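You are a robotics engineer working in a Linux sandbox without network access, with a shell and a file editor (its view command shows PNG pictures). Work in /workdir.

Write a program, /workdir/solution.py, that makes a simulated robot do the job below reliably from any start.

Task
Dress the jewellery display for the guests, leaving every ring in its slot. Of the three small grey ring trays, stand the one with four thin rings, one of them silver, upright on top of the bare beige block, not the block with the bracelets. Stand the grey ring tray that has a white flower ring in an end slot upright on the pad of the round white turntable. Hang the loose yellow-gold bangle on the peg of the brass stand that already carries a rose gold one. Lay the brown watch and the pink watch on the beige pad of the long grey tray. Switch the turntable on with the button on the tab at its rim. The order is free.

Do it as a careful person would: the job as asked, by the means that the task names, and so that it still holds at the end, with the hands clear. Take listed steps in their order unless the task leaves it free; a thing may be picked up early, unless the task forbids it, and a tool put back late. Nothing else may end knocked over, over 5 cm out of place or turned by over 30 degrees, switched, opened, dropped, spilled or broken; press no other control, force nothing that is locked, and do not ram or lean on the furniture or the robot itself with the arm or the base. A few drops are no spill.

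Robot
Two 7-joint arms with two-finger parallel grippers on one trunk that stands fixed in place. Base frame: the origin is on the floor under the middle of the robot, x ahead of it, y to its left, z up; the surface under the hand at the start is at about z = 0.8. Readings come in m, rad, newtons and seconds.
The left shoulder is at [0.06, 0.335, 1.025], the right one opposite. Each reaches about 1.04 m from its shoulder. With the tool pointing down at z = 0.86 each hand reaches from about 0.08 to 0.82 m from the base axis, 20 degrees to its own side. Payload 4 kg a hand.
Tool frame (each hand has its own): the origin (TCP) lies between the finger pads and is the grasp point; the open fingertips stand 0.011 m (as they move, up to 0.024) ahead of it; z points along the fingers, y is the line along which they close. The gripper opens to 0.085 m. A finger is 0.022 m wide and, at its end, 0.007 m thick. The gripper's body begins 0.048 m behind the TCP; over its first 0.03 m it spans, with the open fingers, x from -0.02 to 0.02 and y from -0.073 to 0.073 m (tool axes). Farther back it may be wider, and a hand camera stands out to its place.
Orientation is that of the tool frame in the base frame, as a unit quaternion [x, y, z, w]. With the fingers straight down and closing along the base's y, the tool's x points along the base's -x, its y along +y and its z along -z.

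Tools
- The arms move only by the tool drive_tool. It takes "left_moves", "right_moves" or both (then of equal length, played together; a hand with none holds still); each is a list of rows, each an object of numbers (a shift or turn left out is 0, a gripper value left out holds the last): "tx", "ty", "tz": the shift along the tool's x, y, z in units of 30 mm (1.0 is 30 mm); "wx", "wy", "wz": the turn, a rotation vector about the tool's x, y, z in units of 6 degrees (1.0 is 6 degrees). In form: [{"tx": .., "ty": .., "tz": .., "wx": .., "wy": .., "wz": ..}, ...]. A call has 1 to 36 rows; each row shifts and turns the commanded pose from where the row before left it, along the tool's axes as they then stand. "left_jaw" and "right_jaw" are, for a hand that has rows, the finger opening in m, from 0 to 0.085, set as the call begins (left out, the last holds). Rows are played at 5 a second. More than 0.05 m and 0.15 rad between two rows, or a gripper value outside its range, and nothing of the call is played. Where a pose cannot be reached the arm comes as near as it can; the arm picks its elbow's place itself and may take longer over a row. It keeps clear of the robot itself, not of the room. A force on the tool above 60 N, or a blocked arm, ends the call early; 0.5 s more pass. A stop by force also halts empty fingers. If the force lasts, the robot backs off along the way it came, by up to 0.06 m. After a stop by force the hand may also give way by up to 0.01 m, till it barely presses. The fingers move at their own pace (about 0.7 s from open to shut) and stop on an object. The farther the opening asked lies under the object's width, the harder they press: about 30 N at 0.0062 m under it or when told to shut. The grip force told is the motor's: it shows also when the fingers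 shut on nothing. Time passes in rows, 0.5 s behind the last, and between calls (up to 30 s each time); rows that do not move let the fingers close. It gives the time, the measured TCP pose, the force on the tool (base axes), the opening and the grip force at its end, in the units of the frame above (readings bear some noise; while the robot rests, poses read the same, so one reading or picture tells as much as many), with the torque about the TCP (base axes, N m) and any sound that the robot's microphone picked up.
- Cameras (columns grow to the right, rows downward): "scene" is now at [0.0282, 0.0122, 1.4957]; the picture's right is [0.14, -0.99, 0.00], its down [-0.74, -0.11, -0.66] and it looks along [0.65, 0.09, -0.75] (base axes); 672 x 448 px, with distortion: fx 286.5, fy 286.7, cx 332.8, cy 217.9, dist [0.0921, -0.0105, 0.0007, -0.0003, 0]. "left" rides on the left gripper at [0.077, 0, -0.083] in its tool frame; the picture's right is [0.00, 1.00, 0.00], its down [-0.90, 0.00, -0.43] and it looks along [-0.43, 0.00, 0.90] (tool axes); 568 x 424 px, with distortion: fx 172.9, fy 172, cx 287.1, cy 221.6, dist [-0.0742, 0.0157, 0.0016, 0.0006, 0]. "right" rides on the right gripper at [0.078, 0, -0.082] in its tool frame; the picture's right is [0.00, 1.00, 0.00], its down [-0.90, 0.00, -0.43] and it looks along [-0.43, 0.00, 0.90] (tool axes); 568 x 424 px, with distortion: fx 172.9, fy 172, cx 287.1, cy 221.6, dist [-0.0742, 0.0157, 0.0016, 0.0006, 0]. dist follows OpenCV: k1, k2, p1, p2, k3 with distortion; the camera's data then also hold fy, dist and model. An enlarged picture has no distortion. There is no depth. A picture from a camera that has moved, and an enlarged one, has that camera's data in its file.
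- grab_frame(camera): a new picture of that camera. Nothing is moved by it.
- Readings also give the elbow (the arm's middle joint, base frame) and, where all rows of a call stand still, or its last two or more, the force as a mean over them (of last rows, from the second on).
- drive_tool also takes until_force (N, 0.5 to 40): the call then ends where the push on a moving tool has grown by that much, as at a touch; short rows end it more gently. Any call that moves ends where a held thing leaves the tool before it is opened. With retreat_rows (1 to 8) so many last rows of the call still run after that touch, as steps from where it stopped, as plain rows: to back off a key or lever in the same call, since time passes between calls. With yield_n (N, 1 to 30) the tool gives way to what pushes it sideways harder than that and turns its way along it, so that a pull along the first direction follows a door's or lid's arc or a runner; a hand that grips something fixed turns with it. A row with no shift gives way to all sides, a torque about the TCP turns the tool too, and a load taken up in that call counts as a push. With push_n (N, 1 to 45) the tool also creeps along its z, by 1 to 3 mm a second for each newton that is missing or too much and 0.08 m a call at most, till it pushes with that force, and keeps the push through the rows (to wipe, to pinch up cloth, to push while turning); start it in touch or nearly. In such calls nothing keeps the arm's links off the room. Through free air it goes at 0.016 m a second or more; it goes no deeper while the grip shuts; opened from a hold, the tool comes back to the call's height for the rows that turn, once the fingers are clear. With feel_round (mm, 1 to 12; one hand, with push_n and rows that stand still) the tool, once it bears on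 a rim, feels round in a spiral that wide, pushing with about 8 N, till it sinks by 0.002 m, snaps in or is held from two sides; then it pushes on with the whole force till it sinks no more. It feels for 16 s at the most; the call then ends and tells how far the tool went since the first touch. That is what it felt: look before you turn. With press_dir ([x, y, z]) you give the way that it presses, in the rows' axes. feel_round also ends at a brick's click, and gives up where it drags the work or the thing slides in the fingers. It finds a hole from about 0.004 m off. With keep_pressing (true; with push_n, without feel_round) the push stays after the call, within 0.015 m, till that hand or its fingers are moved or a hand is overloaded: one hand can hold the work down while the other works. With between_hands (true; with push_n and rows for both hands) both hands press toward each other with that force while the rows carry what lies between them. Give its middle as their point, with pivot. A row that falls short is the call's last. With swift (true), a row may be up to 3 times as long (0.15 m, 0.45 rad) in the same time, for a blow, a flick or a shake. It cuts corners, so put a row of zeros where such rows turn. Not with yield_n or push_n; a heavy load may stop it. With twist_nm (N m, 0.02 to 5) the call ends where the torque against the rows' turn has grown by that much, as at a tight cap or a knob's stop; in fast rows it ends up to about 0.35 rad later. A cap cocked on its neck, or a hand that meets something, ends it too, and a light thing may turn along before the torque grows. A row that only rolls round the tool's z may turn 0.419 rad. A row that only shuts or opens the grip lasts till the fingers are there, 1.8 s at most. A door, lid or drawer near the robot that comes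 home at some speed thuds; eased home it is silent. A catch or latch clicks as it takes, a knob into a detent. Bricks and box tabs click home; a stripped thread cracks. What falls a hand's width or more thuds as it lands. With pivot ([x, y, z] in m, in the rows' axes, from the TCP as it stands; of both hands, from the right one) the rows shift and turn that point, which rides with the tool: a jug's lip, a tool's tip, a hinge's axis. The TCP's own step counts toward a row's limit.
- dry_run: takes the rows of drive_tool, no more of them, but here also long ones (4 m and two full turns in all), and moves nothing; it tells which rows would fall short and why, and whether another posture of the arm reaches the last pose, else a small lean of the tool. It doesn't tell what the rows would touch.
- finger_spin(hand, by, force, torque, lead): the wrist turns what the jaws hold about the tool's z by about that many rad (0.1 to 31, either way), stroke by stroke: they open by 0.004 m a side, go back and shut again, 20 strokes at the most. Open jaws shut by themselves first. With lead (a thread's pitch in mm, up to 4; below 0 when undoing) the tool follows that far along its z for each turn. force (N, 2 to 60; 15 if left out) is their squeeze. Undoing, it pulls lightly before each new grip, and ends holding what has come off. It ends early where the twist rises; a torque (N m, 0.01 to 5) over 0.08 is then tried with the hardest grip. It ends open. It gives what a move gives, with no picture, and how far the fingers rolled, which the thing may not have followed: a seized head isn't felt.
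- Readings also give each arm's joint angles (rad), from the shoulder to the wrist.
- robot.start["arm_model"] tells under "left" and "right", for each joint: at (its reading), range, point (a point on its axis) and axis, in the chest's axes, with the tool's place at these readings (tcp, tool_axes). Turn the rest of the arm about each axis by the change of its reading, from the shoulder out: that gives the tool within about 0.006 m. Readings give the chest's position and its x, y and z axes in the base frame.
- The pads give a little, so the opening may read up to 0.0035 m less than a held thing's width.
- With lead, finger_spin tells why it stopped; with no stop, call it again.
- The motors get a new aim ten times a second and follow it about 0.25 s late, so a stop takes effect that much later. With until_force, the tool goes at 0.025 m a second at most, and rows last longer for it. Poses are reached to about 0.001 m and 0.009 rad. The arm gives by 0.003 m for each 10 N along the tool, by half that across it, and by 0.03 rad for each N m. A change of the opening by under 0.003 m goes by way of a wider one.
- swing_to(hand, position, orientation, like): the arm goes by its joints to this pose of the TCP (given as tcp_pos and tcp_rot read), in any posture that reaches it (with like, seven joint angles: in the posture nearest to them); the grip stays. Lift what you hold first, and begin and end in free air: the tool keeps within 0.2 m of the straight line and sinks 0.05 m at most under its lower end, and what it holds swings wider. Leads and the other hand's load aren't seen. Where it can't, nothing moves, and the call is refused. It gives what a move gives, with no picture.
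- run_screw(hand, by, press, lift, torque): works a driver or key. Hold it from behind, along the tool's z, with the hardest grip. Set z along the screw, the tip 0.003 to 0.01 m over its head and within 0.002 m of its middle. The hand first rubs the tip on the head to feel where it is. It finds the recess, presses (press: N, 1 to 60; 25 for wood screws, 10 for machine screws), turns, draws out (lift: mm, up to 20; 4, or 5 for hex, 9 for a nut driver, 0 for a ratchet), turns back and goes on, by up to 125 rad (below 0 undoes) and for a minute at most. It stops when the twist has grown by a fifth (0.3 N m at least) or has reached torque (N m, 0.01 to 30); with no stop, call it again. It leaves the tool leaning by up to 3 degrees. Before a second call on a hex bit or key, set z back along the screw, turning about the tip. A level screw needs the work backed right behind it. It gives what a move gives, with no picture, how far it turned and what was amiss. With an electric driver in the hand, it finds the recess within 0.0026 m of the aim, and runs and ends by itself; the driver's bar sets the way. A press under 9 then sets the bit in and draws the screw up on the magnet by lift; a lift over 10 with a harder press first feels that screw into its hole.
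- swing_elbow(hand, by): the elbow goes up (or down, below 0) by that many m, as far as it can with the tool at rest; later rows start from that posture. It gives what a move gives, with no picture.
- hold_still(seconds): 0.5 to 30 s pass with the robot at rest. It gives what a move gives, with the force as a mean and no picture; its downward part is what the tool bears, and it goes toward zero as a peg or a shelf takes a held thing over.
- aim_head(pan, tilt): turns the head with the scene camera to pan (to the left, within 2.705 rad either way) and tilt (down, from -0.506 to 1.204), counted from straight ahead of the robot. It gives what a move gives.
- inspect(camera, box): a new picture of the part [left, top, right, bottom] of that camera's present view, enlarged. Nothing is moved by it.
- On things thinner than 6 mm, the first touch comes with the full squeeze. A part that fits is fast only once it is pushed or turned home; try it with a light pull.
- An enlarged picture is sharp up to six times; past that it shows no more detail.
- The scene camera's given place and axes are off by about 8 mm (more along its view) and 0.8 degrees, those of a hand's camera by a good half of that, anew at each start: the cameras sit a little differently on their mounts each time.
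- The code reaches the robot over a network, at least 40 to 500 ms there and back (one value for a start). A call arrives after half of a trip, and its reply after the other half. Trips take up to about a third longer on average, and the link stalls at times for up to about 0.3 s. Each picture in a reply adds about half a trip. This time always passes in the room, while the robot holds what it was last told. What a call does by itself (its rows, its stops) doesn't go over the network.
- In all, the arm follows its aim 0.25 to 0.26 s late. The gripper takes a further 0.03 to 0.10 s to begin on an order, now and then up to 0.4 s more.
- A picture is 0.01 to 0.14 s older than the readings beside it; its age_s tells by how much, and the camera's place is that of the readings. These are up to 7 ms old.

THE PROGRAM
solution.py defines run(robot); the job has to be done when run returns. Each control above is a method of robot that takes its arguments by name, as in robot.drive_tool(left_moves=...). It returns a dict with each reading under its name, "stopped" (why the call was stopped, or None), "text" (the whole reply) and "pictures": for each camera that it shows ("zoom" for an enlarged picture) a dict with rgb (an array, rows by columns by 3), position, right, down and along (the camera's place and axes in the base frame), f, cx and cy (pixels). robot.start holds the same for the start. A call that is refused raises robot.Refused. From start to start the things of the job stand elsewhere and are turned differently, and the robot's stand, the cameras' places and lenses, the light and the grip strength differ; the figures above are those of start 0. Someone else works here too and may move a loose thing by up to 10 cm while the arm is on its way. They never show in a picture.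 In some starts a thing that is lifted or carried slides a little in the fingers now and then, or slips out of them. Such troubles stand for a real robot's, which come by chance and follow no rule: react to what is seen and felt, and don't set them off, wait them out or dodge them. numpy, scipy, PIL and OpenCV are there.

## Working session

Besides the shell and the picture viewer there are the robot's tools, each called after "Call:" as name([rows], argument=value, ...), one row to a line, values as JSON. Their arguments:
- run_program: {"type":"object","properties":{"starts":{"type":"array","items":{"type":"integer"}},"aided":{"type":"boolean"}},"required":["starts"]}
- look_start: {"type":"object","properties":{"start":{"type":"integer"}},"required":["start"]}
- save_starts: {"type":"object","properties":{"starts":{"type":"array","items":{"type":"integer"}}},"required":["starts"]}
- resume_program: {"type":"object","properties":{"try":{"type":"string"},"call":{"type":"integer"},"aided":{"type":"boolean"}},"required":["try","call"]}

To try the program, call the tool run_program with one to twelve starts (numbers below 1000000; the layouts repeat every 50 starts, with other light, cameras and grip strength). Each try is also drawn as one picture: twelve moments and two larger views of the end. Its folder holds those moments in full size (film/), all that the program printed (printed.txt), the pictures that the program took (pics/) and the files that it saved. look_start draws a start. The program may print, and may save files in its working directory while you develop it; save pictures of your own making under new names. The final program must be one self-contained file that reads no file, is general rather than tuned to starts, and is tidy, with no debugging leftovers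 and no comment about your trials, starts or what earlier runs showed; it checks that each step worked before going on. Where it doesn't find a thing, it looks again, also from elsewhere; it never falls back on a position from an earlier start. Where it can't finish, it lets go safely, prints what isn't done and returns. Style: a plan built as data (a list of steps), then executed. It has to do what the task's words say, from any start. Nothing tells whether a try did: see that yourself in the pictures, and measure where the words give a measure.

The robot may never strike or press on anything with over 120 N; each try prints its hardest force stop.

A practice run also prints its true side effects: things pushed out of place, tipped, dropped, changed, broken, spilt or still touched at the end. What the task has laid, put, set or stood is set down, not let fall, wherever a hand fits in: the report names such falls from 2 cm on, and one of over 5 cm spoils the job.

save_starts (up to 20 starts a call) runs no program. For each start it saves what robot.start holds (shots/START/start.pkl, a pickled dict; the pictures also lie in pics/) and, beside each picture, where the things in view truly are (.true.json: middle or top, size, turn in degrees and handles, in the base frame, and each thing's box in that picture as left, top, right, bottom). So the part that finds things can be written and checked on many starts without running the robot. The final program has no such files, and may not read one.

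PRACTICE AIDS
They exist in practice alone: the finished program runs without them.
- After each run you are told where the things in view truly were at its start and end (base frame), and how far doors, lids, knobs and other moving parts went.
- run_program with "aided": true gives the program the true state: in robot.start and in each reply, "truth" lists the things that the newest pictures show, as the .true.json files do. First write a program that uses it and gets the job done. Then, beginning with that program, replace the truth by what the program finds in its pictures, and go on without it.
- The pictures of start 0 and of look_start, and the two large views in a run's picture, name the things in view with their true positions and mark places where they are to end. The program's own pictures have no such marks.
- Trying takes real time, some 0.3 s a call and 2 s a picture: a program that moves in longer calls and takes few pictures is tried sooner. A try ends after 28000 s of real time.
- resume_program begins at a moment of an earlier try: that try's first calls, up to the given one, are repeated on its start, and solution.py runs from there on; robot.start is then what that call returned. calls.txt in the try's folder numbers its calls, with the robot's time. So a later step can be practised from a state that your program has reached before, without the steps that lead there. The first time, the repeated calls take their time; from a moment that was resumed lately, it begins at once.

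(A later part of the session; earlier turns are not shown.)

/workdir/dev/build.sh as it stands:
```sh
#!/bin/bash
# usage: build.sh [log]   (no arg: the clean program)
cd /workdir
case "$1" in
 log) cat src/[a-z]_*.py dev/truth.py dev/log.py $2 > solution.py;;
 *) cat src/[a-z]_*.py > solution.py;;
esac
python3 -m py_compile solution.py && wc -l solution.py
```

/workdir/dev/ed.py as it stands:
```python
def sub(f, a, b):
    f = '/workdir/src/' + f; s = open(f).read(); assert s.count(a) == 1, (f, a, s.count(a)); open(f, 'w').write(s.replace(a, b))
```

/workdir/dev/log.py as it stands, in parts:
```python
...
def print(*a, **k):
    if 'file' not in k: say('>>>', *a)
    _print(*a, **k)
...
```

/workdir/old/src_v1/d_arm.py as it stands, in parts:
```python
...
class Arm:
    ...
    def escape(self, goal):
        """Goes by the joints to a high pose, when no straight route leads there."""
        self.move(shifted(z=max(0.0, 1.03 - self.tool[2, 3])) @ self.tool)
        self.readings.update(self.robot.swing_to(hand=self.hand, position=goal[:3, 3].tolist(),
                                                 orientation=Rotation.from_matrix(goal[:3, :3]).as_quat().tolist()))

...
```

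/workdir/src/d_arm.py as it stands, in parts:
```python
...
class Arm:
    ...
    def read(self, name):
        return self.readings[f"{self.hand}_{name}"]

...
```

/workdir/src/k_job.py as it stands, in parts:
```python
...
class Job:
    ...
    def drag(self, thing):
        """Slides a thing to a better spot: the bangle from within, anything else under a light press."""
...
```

```bash
cd /workdir; cat src/h_eyes.py
```

```text
# ------------------------------------------------------------------------ finding the things

Colour = namedtuple("Colour", "warmth tint spread")
GREY_TRAYS = ("thin ring tray", "flower ring tray", "third ring tray")
COLOURS = {
    "turntable": Colour(0, 0, 0.2),
    "pink watch": Colour(0.53, 0.97, 0.25),
    "brown watch": Colour(0.82, 0.06, 0.25),
    "bare block": Colour(0.3, -0.02, 0.1),
    "brass stand": Colour(0.82, -0.22, 0.25),
    "long tray": Colour(0.67, -0.07, 0.15),
    "gold bangle": Colour(0.97, -0.13, 0.17),
    "green ring tray": Colour(0.06, -0.18, 0.09),
    "pink ring tray": Colour(0.27, 0.22, 0.09),
    **dict.fromkeys(GREY_TRAYS, Colour(0.24, 0.0, 0.09)),
    "bracelet block": Colour(0.36, -0.08, 0.07),
    "plinth": Colour(0.1, 0.05, 0.12),
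}
SWATCHES = {
    "turntable": np.concatenate([oval((0.0645, 0.0645), 0.034), oval((0.008, 0.011), 0, 24) + BUTTON]),
    "watch": np.array(list(itertools.product((-0.08, -0.06, -0.04, 0.04, 0.06, 0.08), (-0.003, 0.003), [0.004]))),
    "bare block": oval((0.033, 0.033), 0.052),
    "brass stand": oval((0.04, 0.04), 0.008),
    "long tray": oval((0.08, 0.008), 0.031),
    "gold bangle": oval((0.031, 0.026), 0.003),
    "ring tray": np.array(list(itertools.product(np.linspace(-0.04, 0.04, 6), (-0.0175, 0.0175), [0.021]))),
    "bracelet block": oval((0.04, 0.04), 0.052),
    "plinth": oval((0.058, 0.04), 0.015),
}
WORKTOP = ((0.15, -0.66), (1.01, 0.62))
PORTABLE = ("watch", "gold bangle", "ring tray")


class Eyes:
    """Finds the things in the pictures and keeps their places."""

    def __init__(self, cameras, places):
        self.cameras, self.places = cameras, places
        self.white = np.zeros(3)

    def others(self, name):
        return [(place, SOLIDS[kind_of(other)]) for other, place in self.places.items() if other != name]

    def hues(self, name, view, pose):
        """The warmth and the tint of points on the thing."""
        _, red, blue = (view.sample(carried(pose, SWATCHES[kind_of(name)])) - self.white).T
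        return red - blue, red + blue

    def miscolour(self, name, view, pose):
        """For points on the thing: how far their colour is from the thing's, in spreads."""
        (warmth, tint), own = self.hues(name, view, pose), COLOURS[name]
        return np.hypot((warmth - own.warmth) / 2.2, tint - own.tint) / own.spread

    def rating(self, name, view, screens, score, pose):
        """How likely a match is this thing, by outline and colour. It cannot lie within another, and the bangle is hollow."""
        outline = MODELS[kind_of(name)].outline
        share = len(in_picture(view, pose, outline, screens)[0]) / len(outline)
        core = carried(pose, skin_of(name) * (0.9, 0.8, 0.6) + (0, 0, 0.003))
        if share < 0.25 or clearance(core, self.places, [name]) < -0.002:
            return 0.0
        doubt = 0.04 * np.median(self.miscolour(name, view, pose)) ** 2 + 3 * max(0.0, np.hypot(*pose[:2, 3]) - 0.98)
        if name == "gold bangle":
            within, around = (view.sample(carried(pose, oval(np.add(BANGLE_RADII, step), 0))) for step in (-0.0155, 0.0135))
            doubt += 1.5 * max(0.0, np.median(np.linalg.norm(within - around, axis=1)) - 0.18)
        return score / max(share, 0.45) ** 0.7 - doubt

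    def refined(self, name, views, pose):
        """Fits all of a thing's edges. A round thing's yaw is sought all round, and stays as it was in doubt."""
        shape, known = MODELS[kind_of(name)], self.places.get(name)
        views = [(view, screens + self.others(name)) for view, screens in views]
        starts = [(0.0, pose @ turned("z", turn)) for turn in shape.turns]
        if len(starts) > 1 and known is not None and apart(pose, known) < 0.01:
            starts.append((0.03, pose @ turned("z", heading(known) - heading(pose))))

        def merit(bonus, start):
            found = fit(views, shape.edges, start, sliding(0.004, 8), 1)
            off = np.minimum(self.miscolour(name, views[0][0], found.pose), 2).mean()
            return found._replace(score=bonus + found.score * found.count / len(shape.edges) / len(views) - 0.15 * off)

        best = max(itertools.starmap(merit, starts), key=lambda found: found.score)
        return fit(views[:1], shape.edges, pose @ turned("z", heading(best.pose) - heading(pose)), sliding(0.004, 5))

    def take_stock(self, views):
        """Finds every thing anew in the first view, and checks it in all. The grey trays are not yet told apart."""
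        self.places.clear()
        for kind, names in itertools.groupby(COLOURS, kind_of):
            names, matches = list(names), search(*views[0], MODELS[kind], *WORKTOP, TABLE)
            ratings = np.array([[self.rating(name, *views[0], *match) for match in matches] for name in names]).clip(0)
            for column in np.nonzero(ratings.max(0) > 0.2)[0]:
                ratings[:, column] += fit(views, MODELS[kind].edges, matches[column][1], sliding(0.005, 4), 2).score
            gains = (ratings + [[0.2 * (name in GREY_TRAYS)] for name in names]) * (ratings > 0.5)
            for row, column in zip(*optimize.linear_sum_assignment(-gains)):
                if gains[row, column]:
                    self.places[names[row]] = self.refined(names[row], views, matches[column][1]).pose
            if kind == "turntable" and kind in self.places:
                self.white = np.median(views[0][0].sample(carried(self.places[kind], SWATCHES[kind][:48])), 0)

    def calibrate(self, views):
        """Corrects the cameras' mounts until their views, each with its screens, agree on where the things are."""
        mounts, names = self.cameras.mounts, [name for name in self.places if name != "gold bangle"]
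        spread = np.array([[0.008, 0.008, 0.014] + [0.013] * 3 if camera == "scene" else
                           [0.004, 0.004, 0.007] + [0.008] * 3 for camera in mounts])
        first = np.array([self.places[name] for name in names])
        middles = np.array([[[0, 0, MODELS[kind_of(name)].outline[:, 2].mean()]] for name in names])
        unknowns = np.zeros(spread.size + 2 * len(names))

        def unpacked(values):
            poses = first.copy()
            poses[:, :2, 3] += 0.01 * values[spread.size:].reshape(-1, 2)
            return dict(zip(mounts, map(twisted, values[:spread.size].reshape(-1, 6) * spread))), poses

        def errors(values, sightings):
            trial, poses = unpacked(values)
            points = carried(poses, middles)[:, 0]
            misses = np.concatenate([(view.pixels(points[seen], view.told @ trial[camera]) - pixels) * weights
                                     for camera, view, seen, pixels, weights in sightings])
            squares = (misses ** 2).sum(1, keepdims=True) / 2 + 1e-9
            return np.concatenate([(misses * np.sqrt(np.log1p(squares) / squares)).ravel(),
                                   values[:spread.size], 0.01 * values[spread.size:]])

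        for span in (0.035, 0.008, 0.004):
            sightings = []
            for camera, view, screens in views:
                edges = [MODELS[kind_of(name)].edges for name in names]
                fits = [fit([(view, screens)], shape, self.places[name], sliding(span, 3)) for name, shape in zip(names, edges)]
                seen = [i for i, found in enumerate(fits) if found.score > 0.1 and found.count > 0.5 * len(edges[i])]
                points = carried(np.array([found.pose for found in fits]), middles)[seen, 0]
                grain = np.linalg.norm(points - view.pose[:3, 3], axis=1, keepdims=True) / view.focal[0]
                sightings.append((camera, view, seen, view.pixels(points), grain / (0.0004 + 0.25 * grain)))
            unknowns = optimize.least_squares(errors, unknowns, args=(sightings,), max_nfev=60).x
            trial, poses = unpacked(unknowns)
            self.places.update(zip(names, poses))
            for camera, mount in mounts.items():
                mount[:] = trial[camera]

    def clutter(self, view):
        """Points over what else may stand on the table: all but the known things and the areas seen to be wide and plain."""
        grid = level_grid((min(place[0, 3] for place in self.places.values()), -0.95), (1.1, 0.95), TABLE, 0.003)
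        pixels = view.pixels(grid)
        tones = picked(cv2.GaussianBlur(view.tones, (0, 0), 1.5), pixels)
        seen = view.covers(pixels) & picked(view.rgb, pixels).any(-1)
        right, down, grain = slopes_of(tones, seen)
        unknown = unhidden(view.pose[:3, 3], grid.reshape(-1, 3), self.others(None), 0.012).reshape(seen.shape)
        plain = np.sqrt((right ** 2 + down ** 2).sum(-1)) < 1.5 * grain
        areas, _ = ndimage.label(ndimage.binary_opening(plain & seen, disc(1)))
        free = (areas > 0) & (np.bincount(areas.ravel())[areas] > 2000)
        taken = ndimage.binary_opening(~free & unknown, disc(5))
        return grid[::3, ::3][taken[::3, ::3]] + (0, 0, 0.06)

    def rings(self, name, view, screens):
        """What a view shows of a tray's rings: the white flower in an end slot, and thin rings with a silver one."""
        pose = fit([(view, screens)], MODELS["ring tray"].edges, self.places[name], sliding(0.006, 3)).pose
        grid = level_grid((-0.045, -0.018), (0.045, 0.018), 0.028, 0.0005)
        tray = np.median(view.sample(carried(pose, SWATCHES["ring tray"])), 0)
        light, red, blue = np.moveaxis(view.sample(carried(pose, grid)) - tray, -1, 0)
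        along, slots = np.abs(grid[..., 0]), np.abs(grid[..., 1]) < 0.014
        white = ndimage.percentile_filter(light - red + blue, 20, footprint=disc(5))
        silver = np.minimum(blue - red - 0.03, light + 0.1).clip(0)
        gold = (np.hypot(red, blue) - 0.08).clip(0)
        return np.array([4 * white[slots & (along > 0.023) & (along < 0.041)].max(),
                         150 * silver[slots & (along < 0.0213)].mean() - 15 * gold[slots].mean()])

    def name_trays(self, rings):
        """Gives the grey trays their right names, from what was seen of the rings of each."""
        flower = max(rings, key=lambda name: rings[name][0])
        thin, *third = sorted((name for name in rings if name != flower), key=lambda name: -rings[name][1])
        places = [self.places.pop(name) for name in (thin, flower, *third)]
        self.places.update(zip(GREY_TRAYS, places))

    def resting(self, name, pose, eye):
        """The pose in which a thing that is seen at this one would rest on whatever lies under it."""
        skin, level = skin_of(name), turned("z", heading(pose))
        feet = 0.95 * skin[skin[:, 2] < 1e-4]
        for _ in range(3):
            points, ground = carried(shifted(*pose[:3, 3]) @ level, feet), np.full(len(feet), TABLE)
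            for place, solids in self.others(name):
                local = carried(inverse(place), points)
                for solid in solids:
                    if solid.top < 0.06:
                        local[:, 2] = solid.top
                        ground = np.where(solid.distance(local) < 1e-6, np.maximum(ground, place[2, 3] + solid.top), ground)
            plane = np.column_stack([np.ones(len(feet)), feet[:, :2]])
            z, pitch, roll = optimize.linprog([1, 0, 0], -plane, -ground, bounds=[(None, None), (-1, 1), (-1, 1)]).x
            pose = (shifted(*eye + (pose[:3, 3] - eye) * (eye[2] - z) / (eye[2] - pose[2, 3])) @ level
                    @ turned("y", -math.degrees(math.atan(pitch))) @ turned("x", math.degrees(math.atan(roll))))
        return pose

    def on_peg(self, view, screens):
        """Fits of the gold bangle as it would hang on the peg, unless the view has it in line with the rose gold one."""
        peg = self.places["brass stand"] @ shifted(z=PEG_HEIGHT)
        if abs(unit((inverse(peg) @ view.pose)[:3, 3])[0]) > 0.87 or not view.covers(view.pixels(peg[None, :3, 3])).all():
            return
        band = loop((0.031, 0.026), BANGLE_HEIGHT / 2, (0.0014, 0.0014, 0.0027))
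        freedoms = np.diag([0.004, 0.004, 0.005, 0.3, 0.3, 0.4])
        for x, swing, roll in itertools.product(np.arange(0.002, PEG_TIP, 0.008), (0, 25, -25), (0, 60, 120)):
            pose = peg @ shifted(x, 0, -0.024) @ turned("z", swing) @ turned("y", 90) @ turned("z", roll) @ shifted(z=-0.003)
            for chosen in ([0, 1, 2], [2, 3, 4], [0, 1, 5]):
                found = fit([(view, screens)], band, pose, freedoms[chosen], 2)
                pose = found.pose
            is_yellow = np.median(self.hues("gold bangle", view, pose)[1]) < -0.07
            if found.score > 0.16 and found.count > 40 and is_yellow and -0.005 < (inverse(peg) @ pose)[0, 3] < PEG_TIP:
                yield found

    def candidates(self, name, view, screens, low, high):
        """Fits of the thing between two corners: on the table and, if it can be carried, on other things."""
        portable = kind_of(name) in PORTABLE
        for floor in (0, 0.017, 0.034, 0.052) if portable else (0,):
            for score, pose in search(view, screens, MODELS[kind_of(name)], low, high, TABLE + floor, 6):
                rating = self.rating(name, view, screens, score, pose)
                if rating > 0.33:
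                    rest = self.resting(name, pose, view.pose[:3, 3]) if portable else pose
                    if abs(rest[2, 3] - pose[2, 3]) < 0.016:
                        found = self.refined(name, [(view, screens)], rest)
                        if rating + found.score > 0.6 and (found.score > 0.15 or name == "gold bangle"):
                            yield found
        if name == "gold bangle" and "brass stand" in self.places:
            yield from self.on_peg(view, screens)

    def seek(self, name, view, screens, reach=0.13):
        """Looks for a thing where it was and within this reach, and notes its place. False if it is not seen."""
        shape, known = MODELS[kind_of(name)], self.places.get(name)
        low, high = WORKTOP
        fits = []
        if known is not None:
            middle = np.clip(known[:2, 3], low, high)
            low, high = np.maximum(low, middle - reach), np.minimum(high, middle + reach)
            found = fit([(view, screens + self.others(name))], shape.edges, known, sliding(0.005, 4))
            if known[2, 2] > 0.8 and found.score > 0.15:
                fits.append((0.04, found))
        fits += [(0.0, found) for found in self.candidates(name, view, screens, low, high)]
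        evidence = [(bonus + (found.score - 0.1) * found.count / len(shape.edges), found.pose) for bonus, found in fits
                    if found.count > 0.12 * len(shape.edges)]
        if evidence:
            pose = max(evidence, key=lambda entry: entry[0])[1]
            if known is not None and len(shape.turns) == 1:
                pose = pose @ turned("z", shape.period * round((heading(known) - heading(pose)) / shape.period))
            self.places[name] = pose
        return bool(evidence)

    def spin(self, before, after):
        """How much more the turntable's pad has changed between two views than the table round it."""
        def change(radii):
            points = carried(self.places["turntable"], np.concatenate([oval((r, r), TOP["turntable"], 120) for r in radii]))
            difference = (after.sample(points) - before.sample(points))[after.covers(after.pixels(points)), 0]
            return np.abs(difference - np.median(difference)).mean()

        return change(np.linspace(0.02, 0.055, 8)) / (change(np.linspace(0.085, 0.12, 8)) + 1e-4)
```

```bash
cd /workdir; cat src/k_job.py
```

```text
# ----------------------------------------------------------------------------------- the job

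def hand_screens(tool, gap, load=None):
    screens = [(tool, gripper_solids(gap))]
    if load and load.thing != "gold bangle":
        screens.append((tool @ inverse(load.grip.tool), SOLIDS[kind_of(load.thing)]))
    return screens


class Job:
    """Carries out the steps of the plan, looking before and after each."""

    SWEEP = ((0.47, 0.26, 40, 0), (0.45, 0.3, 120, 25), (0.47, 0.36, 200, 25), (0.4, 0.38, 270, 0))

    def __init__(self, robot):
        self.robot = robot
        self.readings = dict(robot.start)
        self.arms = [Arm(robot, self.readings, hand) for hand in SIDE]
        self.cameras = Cameras(robot, self.arms)
        self.places = {}
        self.planner = Planner(self.places)
        self.eyes = Eyes(self.cameras, self.places)
        self.dropped = set()

    # ---- moving about

    def route(self, arm, goal):
        path = self.planner.route(arm, arm.tool, goal, arm.gap, arm.load)
        return path if path is not None and arm.rehearse(path) else None

    def travel(self, arm, goals):
        """Goes to the first of the goals that has a clear route, with the other hand out of the way."""
        for other in self.arms:
            if other is not arm:
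                self.park(other)
        for goal in goals[:6]:
            if apart(arm.tool, goal) < 0.001 and np.allclose(arm.tool, goal, atol=0.01):
                return
            path = self.route(arm, goal)
            if path is not None:
                arrived = arm.follow(path) and apart(arm.tool, goal) < 0.01
                self.check_hold(arm)
                if not arrived:
                    raise Trouble(f"the {arm.hand} arm was stopped on its way")
                return
        raise Trouble(f"the {arm.hand} arm has no clear route")

    def park(self, arm):
        """Takes the hand to its side, out of the head camera's view of the table."""
        path = self.route(arm, arm.rest) if apart(arm.tool, arm.rest) > 0.02 else None
        if path is not None:
            arm.follow(path)
        arm.unwind()
        arm.set_gap(OPEN)

    def clear_hands(self, step=None):
        for arm in self.arms:
            if arm.load:
                self.put_back(arm)
            self.park(arm)

    # ---- looking

    def hand_view(self, arm):
        return self.cameras.take(arm.hand), hand_screens(arm.tool, arm.gap, arm.load)

    def share_seen(self, arm, tool, name):
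        """How much of a thing the hand's camera would see from this pose."""
        points = carried(self.places[name], skin_of(name))
        screens = hand_screens(tool, arm.gap if arm.load else OPEN, arm.load)
        return self.cameras.in_sight(arm.hand, tool, points, screens).mean()

    def vantages(self, arm, near, name):
        """Tool poses about this one, first those that are close to it and show most of the thing."""
        level = turned("z", math.degrees(tilt_and_yaw(near)[1]))[:3, :3]
        offsets = itertools.product((0, 0.04, 0.08, -0.04), (0, 0.05, -0.05), (0.0,) if arm.load else (0.0, 0.025, 0.05, 0.09))
        tools = [shifted(*level @ offset) @ near for offset in offsets]
        tools = [tool for tool in tools if arm.reaches(tool) and self.planner.hand_fits(tool, arm.gap if arm.load else OPEN)]
        aim, weight = (near, 8) if arm.load else (shifted(z=0.03) @ near, 2)
        return sorted(tools, key=lambda tool: weight * apart(tool, aim) - self.share_seen(arm, tool, name))

    def go_look(self, arm, tools):
        self.travel(arm, tools)
        if not arm.load:
            arm.set_gap(OPEN)

    def overlooks(self, name, distance):
        """The arm that is best placed to look down on a thing, and tool poses for it, the easiest first."""
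        middle = carried(self.places[name], skin_of(name)).mean(0)
        tools = np.array([shifted(*middle) @ turned("z", yaw) @ DOWN @ turned("y", lean) @ shifted(z=-distance)
                          for yaw, lean in itertools.product(range(0, 360, 45), (30, 15, 0, -15, -30))])
        costs = np.array([np.where(arm.reaches(tools), arm.awkwardness(tools), np.inf) for arm in self.arms])
        costs += self.planner.whims(len(tools))
        a = costs.min(1).argmin()
        return self.arms[a], [tools[t] for t, in cheapest_first(costs[a]) if self.planner.hand_fits(tools[t], OPEN)]

    def sweep(self):
        """Views of the table from both hands, high above it."""
        for arm in self.arms:
            for x, y, yaw, lean in self.SWEEP:
                arm.follow(line(arm.tool, shifted(x, y * arm.side, 1.07) @ turned("z", yaw * arm.side) @ DOWN @ turned("y", lean)))
                yield arm.hand, *self.hand_view(arm)
            self.park(arm)

    def views_for(self, name):
        """Views in which to seek a thing, each with its screens and reach: near its last place, then everywhere."""
        self.clear_hands()
        if name in self.places:
            corners = np.array(list(itertools.product((-0.17, 0.17), (-0.17, 0.17), [0])))
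            yield self.cameras.zoom("scene", self.places[name][:3, 3] + corners), [], 0.13
            for turn, distance in enumerate((0.12, 0.16)):
                arm, tools = self.overlooks(name, distance)
                with contextlib.suppress(Trouble):
                    self.go_look(arm, tools[3 * turn:])
                    yield *self.hand_view(arm), 0.2
            self.clear_hands()
        yield self.cameras.panorama(), [], np.inf
        for _, view, screens in self.sweep():
            yield view, screens, np.inf

    def look_for(self, name):
        if not any(self.eyes.seek(name, *view) for view in self.views_for(name)):
            raise Trouble(f"the {name} is nowhere to be seen")

    def stays(self, arm, name):
        """Whether the hand's camera shows the thing about where it was last seen; if elsewhere, that is noted.

        The bangle's band is so thin that it takes an enlarged picture to tell its place well.
        """
        before = self.places[name]
        view, screens = self.hand_view(arm)
        seen = self.eyes.seek(name, view, screens)
        if name == "gold bangle":
            view = self.cameras.zoom(arm.hand, carried(self.places[name], 2 * skin_of(name)))
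            seen = self.eyes.seek(name, view, screens, 0.03) or seen
        return seen and displacement(name, before, self.places[name]) < 0.012

    def look_closely(self, arm, name, near):
        """Looks at a thing from about this tool pose, until it is seen twice running at one place."""
        for turn in range(4):
            self.go_look(arm, self.vantages(arm, near, name)[turn:])
            if self.stays(arm, name):
                return
        raise Trouble(f"the {name} is not where it was last seen")

    # ---- carrying

    def check_hold(self, arm):
        if arm.load and arm.gap < arm.load.grip.width - 0.005:
            thing = arm.load.thing
            height = (arm.tool @ inverse(arm.load.grip.tool))[2, 3]
            self.let_go(arm)
            if height - self.places[thing][2, 3] > 0.04:
                self.dropped.add(thing)
            raise Trouble(f"the {thing} has slipped out of the fingers")

    def let_go(self, arm):
        if arm.load:
            thing, pose = arm.load.thing, arm.tool @ inverse(arm.load.grip.tool)
            at_peg = thing == "gold bangle" and pose[2, 3] > TABLE + 0.11
            self.places[thing] = pose if at_peg else self.eyes.resting(thing, pose, pose[:3, 3] + (0, 0, 10))
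            self.dropped.discard(thing)
            arm.load = None
        arm.set_gap(arm.gap + 0.008)
        arm.move(backed_off(arm.tool), 0.006)

    @contextlib.contextmanager
    def fingertips_at(self, arm, tool):
        """Brings the shut fingers to just over this pose, and takes them away again afterwards."""
        arm.set_gap(0.0)
        self.travel(arm, [backed_off(tool)])
        free = arm.feel_to(shifted(z=0.004) @ tool)
        yield free
        arm.move(shifted(z=0.012) @ arm.tool, 0.004)
        arm.move(backed_off(arm.tool), 0.008)

    def drag(self, thing):
        """Slides a thing to a better spot: the bangle from within, anything else under a light press."""
        arm, touch = self.planner.choose_touch(thing, self.arms)
        self.look_closely(arm, thing, backed_off(self.places[thing] @ touch.tool))
        tool = self.places[thing] @ touch.tool
        shift = self.planner.choose_drag(thing, arm, tool)
        with self.fingertips_at(arm, tool) as free:
            if free and thing == "gold bangle":
                arm.settle(tool)
                arm.feel_to(shift @ arm.tool)
            elif free and not arm.feel_to(shifted(z=-0.005) @ tool, 0.0007, 1.5):
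                arm.move(shift @ arm.tool, 0.003, push_n=3.0)
            self.places[thing] = shifted(*(arm.tool - tool)[:2, 3]) @ self.places[thing]
        self.look_for(thing)

    def reach_for(self, step):
        """Brings open fingers round the step's thing. Gives the arm and its grip, or None if the thing has moved."""
        thing = step.thing
        try:
            arm, grip, _ = self.planner.choose(step, self.arms)
        except Trouble:
            return self.drag(thing)
        chosen_at = self.places[thing]
        self.look_closely(arm, thing, backed_off(chosen_at @ grip.tool))
        if displacement(thing, chosen_at, self.places[thing]) > 0.015:
            return None
        arm.set_gap(grip.opening)
        self.travel(arm, [backed_off(self.places[thing] @ grip.tool)])
        if not (self.stays(arm, thing) and self.planner.grip_fits(thing, grip, 0.0015)):
            return None
        aimed_at = self.places[thing]
        tool = aimed_at @ grip.tool
        if not (arm.move(backed_off(tool)) and arm.feel_to(shifted(z=0.004) @ tool) and arm.settle(tool)):
            arm.move(backed_off(tool), 0.006)
            raise Trouble(f"the fingers touched something at the {thing}")
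        if self.eyes.seek(thing, *self.hand_view(arm)) and apart(aimed_at, self.places[thing]) > 0.009:
            arm.move(backed_off(tool), 0.006)
            return None
        self.places[thing] = aimed_at
        return arm, grip

    def pick_up(self, step):
        ready = next(filter(None, (self.reach_for(step) for _ in range(4))), None)
        if not ready:
            raise Trouble(f"the {step.thing} does not keep its place")
        arm, grip = ready
        arm.squeeze(grip.width)
        if not -0.004 < arm.gap - grip.width < 0.006:
            self.let_go(arm)
            raise Trouble(f"the fingers did not close on the {step.thing}")
        arm.load = Load(step.thing, grip, self.places.pop(step.thing))
        arm.move(shifted(z=0.012) @ arm.tool, 0.004)
        self.check_hold(arm)
        return arm

    def put_down(self, step, arm):
        """Feels along a way to the target. A touch in its last stretch is the arrival; an earlier one is not."""
        for _ in range(3):
            _, grip, way = self.planner.choose(step, [arm])
            self.look_closely(arm, step.target, way.poses[0] @ grip.tool)
            *tools, last = self.planner.choose(step, [arm])[2].poses @ grip.tool
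            self.travel(arm, tools[:1])
            passed = list(itertools.takewhile(arm.feel_to, tools))
            self.check_hold(arm)
            if len(passed) == len(tools):
                arm.settle(last)
                self.check_hold(arm)
                self.let_go(arm)
                return
            for tool in reversed(passed):
                arm.feel_to(tool)
            self.check_hold(arm)
        raise Trouble(f"the {step.thing} touches something before it gets to the {step.target}")

    def put_back(self, arm):
        """Sets the load down where it was picked up, or else right where it is."""
        with contextlib.suppress(Trouble):
            self.travel(arm, [shifted(z=0.015) @ arm.load.origin @ arm.load.grip.tool])
        if arm.load:
            lowest = carried(arm.tool, skin_with(arm.gap, arm.load))[:, 2].min()
            arm.feel_to(shifted(z=TABLE + 0.0005 - lowest) @ arm.tool, 0.002)
            self.let_go(arm)

    # ---- the steps

    def survey(self, step):
        views = list(self.sweep())
        self.readings.update(self.robot.aim_head(pan=0.0, tilt=0.92))
        self.cameras.take("scene")
        panorama = self.cameras.panorama()
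        self.eyes.take_stock([(panorama, [])])
        if len(self.places) < 6:
            raise Trouble("too few of the things are to be seen")
        self.eyes.calibrate([*views, ("scene", panorama, [])])
        self.eyes.take_stock([(panorama, []), *(view[1:] for view in views)])
        self.planner.clutter = self.eyes.clutter(panorama)

    def tell_apart(self, step):
        for name in GREY_TRAYS:
            self.look_for(name)
        self.clear_hands()
        rings = {}
        for name in GREY_TRAYS:
            view = self.cameras.zoom("scene", carried(self.places[name], skin_of(name)))
            rings[name] = [self.eyes.rings(name, view, [])]
        for name in GREY_TRAYS:
            arm, tools = self.overlooks(name, 0.08)
            with contextlib.suppress(Trouble):
                self.go_look(arm, tools)
                if self.stays(arm, name):
                    view = self.cameras.zoom(arm.hand, carried(self.places[name], 1.3 * skin_of(name)))
                    rings[name].append(self.eyes.rings(name, view, hand_screens(arm.tool, arm.gap)))
        self.eyes.name_trays({name: np.mean(looks, 0) for name, looks in rings.items()})

    def transfer(self, step):
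        self.look_for(step.target)
        self.look_for(step.thing)
        if is_placed(step, self.places) and (step.action == "hang" or step.thing not in self.dropped):
            return
        self.put_down(step, self.pick_up(step))
        self.look_for(step.thing)
        if not is_placed(step, self.places):
            raise Trouble(f"the {step.thing} is not seen on the {step.target}")

    def is_spinning(self, arm):
        before = self.cameras.take(arm.hand)
        self.readings.update(self.robot.hold_still(seconds=2.0))
        return self.eyes.spin(before, self.cameras.take(arm.hand)) > 4.5

    def switch_on(self, step):
        self.look_for(step.thing)
        arm, touch = self.planner.choose_touch(step.thing, self.arms)
        self.look_closely(arm, step.thing, backed_off(self.places[step.thing] @ touch.tool))
        if self.is_spinning(arm):
            return
        vantage, tool = arm.tool, self.places[step.thing] @ touch.tool
        with self.fingertips_at(arm, tool) as free:
            if free:
                arm.feel_to(shifted(z=-0.009) @ tool, 0.0007, 5.0 + self.planner.attempt)
        self.go_look(arm, [vantage])
        if not self.is_spinning(arm):
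            raise Trouble(f"the {step.thing} does not turn")

    def complete(self, step):
        """Tries a step until it has worked, each time with both hands clear. False if it never did."""
        action = {"survey": self.survey, "tell apart": self.tell_apart, "switch on": self.switch_on,
                  "clear": self.clear_hands, **dict.fromkeys(WAYS, self.transfer)}[step.action]
        for attempt in range(ATTEMPTS):
            self.planner.attempt = attempt
            try:
                self.clear_hands()
                action(step)
                return True
            except (Trouble, self.robot.Refused) as trouble:
                print(f"Trouble with '{step.action} the {step.thing}': {trouble}.")
        return False


def run(robot):
    job = Job(robot)
    done = dict.fromkeys(PLAN, False)
    for step in PLAN:
        if step.action == "clear" or step in PREPARATIONS or all(map(done.get, PREPARATIONS)):
            done[step] = job.complete(step)
    for step, finished in done.items():
        if not finished:
            print(f"Not done: {step.action} the {step.thing}.")
```

```bash
cd /workdir; export OMP_NUM_THREADS=1 OPENBLAS_NUM_THREADS=1; cat dev/tr.sh; dev/tr.sh 018 | cut -c1-200 | head -150; python3 -m pyflakes --version 2>&1 | head -1
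```

```text
#!/bin/bash
# brief traces of a run: tr.sh 009
for d in /workdir/runs/$1_start*; do echo "#### $(basename $d)"; awk '/== step tell apart/{t=1} (t || !/seek .* ok /)' $d/trace.txt | grep -vE "seek .* ok( \[[^B]*| )$|stock missing \[\]|rings |choose|picked|let go|== step .* True|^.{7}stop call .* (2\.0|5\.0) " | cut -c1-170; grep -E "rings " $d/trace.txt | sed -E 's/.*rings (.).* tray /\1/' | tr -d '\n'; echo; tail -1 $d/trace.txt; done
#### 018_start11
  23.2 swing None
 150.7 named [1, 1, 0]
 338.7 stop call 145 right None [0.2456, -0.5797, 0.8237] [-0.7, -1.0, 0.3] 0.0543 stopped in row 2 (right hand): the held thing left the tool; the commanded pose 
 577.0 spin 1.47
 601.5 spin 47.27
t[ 1.38 -0.41]f[-0.02 -0.65]t[0.02 0.3 ]t[ 1.54 -0.36]f[ 0.18 -0.81]t[0.06 0.53]
 610.1 == step clear hands True call 268 real 1183
#### 018_start13
 111.8 named [2, 3, 2]
 192.1 TRUTH moved pink watch [0.343 0.229 0.805] [0.403 0.188 0.805]
 192.1 seek pink watch left pic 37 ok [-5.8  2.6  0.5] -0 BIG
 225.9 stop call 115 left None [0.4569, 0.24, 0.8437] [0.3, 2.7, 0.3] 0.0315 stopped in row 8 (left hand): the held thing left the tool; the commanded pose i
 230.1 >>> Trouble with 'lay the pink watch': the pink watch has slipped out of the fingers.
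 237.3 TRUTH moved pink watch [0.403 0.188 0.805] [0.412 0.204 0.805]
 370.6 seek gold bangle scene pic 56 ok [-5.1  2.3  6. ] 35 BIG
 443.4 swing None
 531.6 spin 2.50
 549.1 TRUTH moved shell ring tray [ 0.425 -0.203  0.845] [ 0.421 -0.205  0.845]
 552.0 spin 76.13
t[ 1.56 -0.92]f[0.06 0.99]t[ 0.03 -0.71]t[ 2.04 -0.06]f[0.34 0.59]t[ 0.2  -0.87]
 557.9 == step clear hands True call 299 real 1199
#### 018_start16
 126.7 named [2, 2, 1]
 530.7 spin 2.07
 553.3 spin 87.50
t[ 1.36 -0.6 ]f[ 0.03 -0.57]t[-0.    0.63]t[ 1.14 -0.36]f[ 0.24 -0.2 ]t[0.14 0.85]
 561.5 == step clear hands True call 261 real 1187
#### 018_start18
 128.4 named [1, 1, 1]
 472.6 seek gold bangle scene pic 69 ok [ 3.7 -5.8 -6.1] 11 BIG
 500.2 spin 1.27
 518.8 TRUTH moved shell ring tray [ 0.298 -0.144  0.845] [ 0.303 -0.145  0.845]
 521.9 TRUTH moved shell ring tray [ 0.303 -0.145  0.845] [ 0.3   -0.142  0.845]
 521.9 spin 61.85
t[ 1.29 -0.51]f[0.09 0.41]t[ 0.09 -0.56]t[ 1.23 -0.46]f[0.15 0.61]t[ 0.19 -0.69]
 531.8 == step clear hands True call 265 real 1204
#### 018_start51
 124.9 named [1, 1, 1]
 167.7 stop call 75 left None [0.5284, 0.3696, 0.8433] [0.3, -0.3, 0.0] 0.0313 stopped in row 8 (left hand): the held thing left the tool; the commanded pose i
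 171.9 >>> Trouble with 'lay the brown watch': the brown watch has slipped out of the fingers.
 178.9 TRUTH moved brown watch [0.482 0.353 0.805] [0.499 0.361 0.805]
 282.7 stop call 137 left None [0.3369, 0.2004, 0.8405] [0.1, -0.3, -0.4] 0.0311 stopped in row 12 (left hand): the held thing left the tool; the commanded pose 
 286.9 >>> Trouble with 'lay the pink watch': the pink watch has slipped out of the fingers.
 296.8 TRUTH moved pink watch [0.303 0.15  0.805] [0.299 0.164 0.805]
 506.2 swing None
 580.2 seek gold bangle scene pic 79 ok [-3.4  3.7  4.3] 57 BIG
 603.1 spin 1.76
 621.0 TRUTH moved shell ring tray [ 0.288 -0.237  0.845] [ 0.282 -0.236  0.845]
 624.0 spin 79.36
t[-0.08  1.03]f[-0.02 -0.6 ]t[ 1.43 -0.56]t[-0.04  1.2 ]f[ 0.16 -0.32]t[ 1.55 -0.35]
 630.1 == step clear hands True call 318 real 1362
#### 018_start52
 127.6 named [2, 2, 2]
 208.3 TRUTH moved pink watch [0.285 0.325 0.805] [0.344 0.313 0.805]
 304.2 seek gold bangle right pic 45 ok [-6.7  3.7  0.5] -16 BIG
 500.4 seek gold bangle scene pic 71 ok [ 8.4 -3.7 -5.8] -2 BIG
 524.2 spin 1.96
 544.2 spin 94.07
t[ 0.52 -0.54]f[ 0.08 -0.06]t[ 0.09 -0.99]t[ 0.39 -0.63]f[0.28 0.36]t[ 0.16 -0.94]
 551.4 == step clear hands True call 265 real 1165
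#### 018_start57
  21.5 swing None
 111.9 named [1, 2, 1]
 151.6 stop call 76 left None [0.7256, 0.3475, 0.8464] [0.2, -0.6, 0.8] 0.0316 stopped in row 25 (left hand): the held thing left the tool; the commanded pose 
 155.3 >>> Trouble with 'lay the brown watch': the brown watch has slipped out of the fingers.
 163.9 TRUTH moved brown watch [0.517 0.381 0.805] [0.726 0.344 0.805]
 194.6 stop call 103 left None [0.8281, 0.2503, 0.8768] [-0.6, 0.5, -0.3] 0.0308 stopped in row 9 (left hand): the held thing left the tool; the commanded pose i
 198.3 >>> Trouble with 'lay the brown watch': the brown watch has slipped out of the fingers.
 206.9 TRUTH moved brown watch [0.726 0.344 0.805] [0.773 0.299 0.806]
 215.2 DRAG brown watch left [0.776 0.301 0.838] 10 [-0.05   0.087]
 226.8 stop call 118 left 1.5 [0.7755, 0.3005, 0.836] [-0.2, -0.6, 0.7] 0.0 stopped in row 14 (left hand): the force on the tool changed by as much as was a
 244.4 TRUTH moved brown watch [0.773 0.299 0.806] [0.724 0.385 0.805]
 276.4 seek long tray left pic 44 ok [ 1.3 -7.3 -0.5] -0 BIG
 415.9 seek gold bangle scene pic 61 ok [-3.8  5.   3.3] -16 BIG
 570.7 spin 1.78
 588.7 spin 68.88
t[0.01 0.18]f[ 1.11 -0.98]t[ 0.04 -0.7 ]t[0.36 0.32]f[ 1.1  -0.38]t[ 0.16 -0.8 ]
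 595.5 == step clear hands True call 330 real 1482
#### 018_start60
   8.5 dry right hand would fall short: row 14, 15, 16, 17, 18, 19, 20, 21, 22, 23, 24, 25, 26, 27 (row 14: joint 6, 7 at its end (1 is at the shoulder); short by 0.011 m
  20.3 swing None
 140.3 named [2, 2, 1]
 310.5 stop call 146 right None [0.2911, -0.5034, 0.8291] [-0.6, -0.2, 0.1] 0.0559 stopped in row 4 (right hand): the held thing left the tool; the commanded pose 
 314.6 >>> Trouble with 'hang the gold bangle': the gold bangle has slipped out of the fingers.
 321.1 TRUTH moved gold bangle [ 0.29  -0.496  0.803] [ 0.29  -0.492  0.803]
 554.7 spin 1.70
 577.2 spin 59.93
t[ 0.93 -0.86]f[0.34 0.51]t[ 0.09 -1.05]t[ 1.63 -0.58]f[0.53 0.8 ]t[ 0.07 -1.08]
 584.3 == step clear hands True call 286 real 1243
python3.13: No module named pyflakes
```

```bash
cd /workdir; awk '$1>325 && $1<400' runs/018_start11/trace.txt | cut -c1-260; echo; awk '$1>265 && $1<300' runs/018_start57/trace.txt | cut -c1-220; python3 - <<'E'
import ast,re
src=''.join(open(f).read() for f in sorted(__import__('glob').glob('src/[a-z]_*.py')))
tree=ast.parse(src)
names=set()
for n in ast.walk(tree):
    if isinstance(n,(ast.FunctionDef,ast.ClassDef)): names.add(n.name)
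    elif isinstance(n,ast.Name) and isinstance(n.ctx,ast.Store): names.add(n.id)
    elif isinstance(n,ast.alias): names.add((n.asname or n.name).split('.')[0])
    elif isinstance(n,ast.arg): names.add(n.arg)
for nm in sorted(names):
    c=len(re.findall(r'\b'+re.escape(nm)+r'\b',src))
    if c<2: print('once:',nm)
print(max(len(l) for l in src.splitlines()))
E
```

```text
 332.2 seek gold bangle right pic 47 ok [ 0.1 -0.2  0.5] 2
 338.7 stop call 145 right None [0.2456, -0.5797, 0.8237] [-0.7, -1.0, 0.3] 0.0543 stopped in row 2 (right hand): the held thing left the tool; the commanded pose 
 343.5 picked 0.0542 call 148
 343.5 choose gold bangle right g2 w30 lean 40/30
 357.9 seek brass stand right pic 48 ok [ 1.4 -0.4 -0.5] -2
 357.9 choose gold bangle right g2 w30 lean 40/30
 377.5 let go call 160
 384.3 seek gold bangle scene pic 49 ok [ 0.6  0.7 -0.2] 37
 384.3 == step hang gold bangle True call 164 real 763
 384.3 seek bare block scene pic 50 ok [1.9 0.2 0.5] -0
 384.3 seek thin ring tray scene pic 51 ok [ 2.8 -1.  -0. ] -1
 384.3 choose thin ring tray right g8 w0 lean 10/10
 398.9 seek thin ring tray right pic 52 ok [ 0.5 -0.7 -0. ] -1

 270.6 picked 0.0392 call 142
 270.6 choose brown watch left g56 w84 lean 30/36
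 276.4 seek long tray left pic 44 ok [ 1.3 -7.3 -0.5] -0 BIG
 276.4 choose brown watch left g56 w84 lean 30/36
 285.6 let go call 152
 295.2 seek brown watch scene pic 45 ok [-3.5 -1.7 -0.5] 1
 295.2 == step lay brown watch True call 156 real 902
 295.2 seek long tray scene pic 46 ok [-2.  -0.9  0.5] 0
 295.2 seek pink watch scene pic 47 ok [-0.  -1.   0.5] 0
 295.2 choose pink watch left g56 w400 lean 30/30
134
```

```bash
cd /workdir/dev; python3 - <<'E'
from ed import sub
sub('k_job.py','''        """Brings open fingers round the step's thing. Gives the arm and its grip, or None if the thing has moved."""''','''        """Brings open fingers round the step's thing. Gives the arm and its grip, or None if it now lies elsewhere."""''')
sub('k_job.py','''            return self.drag(thing)
''','''            self.drag(thing)
            return None
''')
E
cd /workdir; dev/build.sh; grep -nE "truth|TRUTH|open\(|pickle|debug" solution.py; cp solution.py old/clean_v1.py
```

```text
1641 solution.py
```

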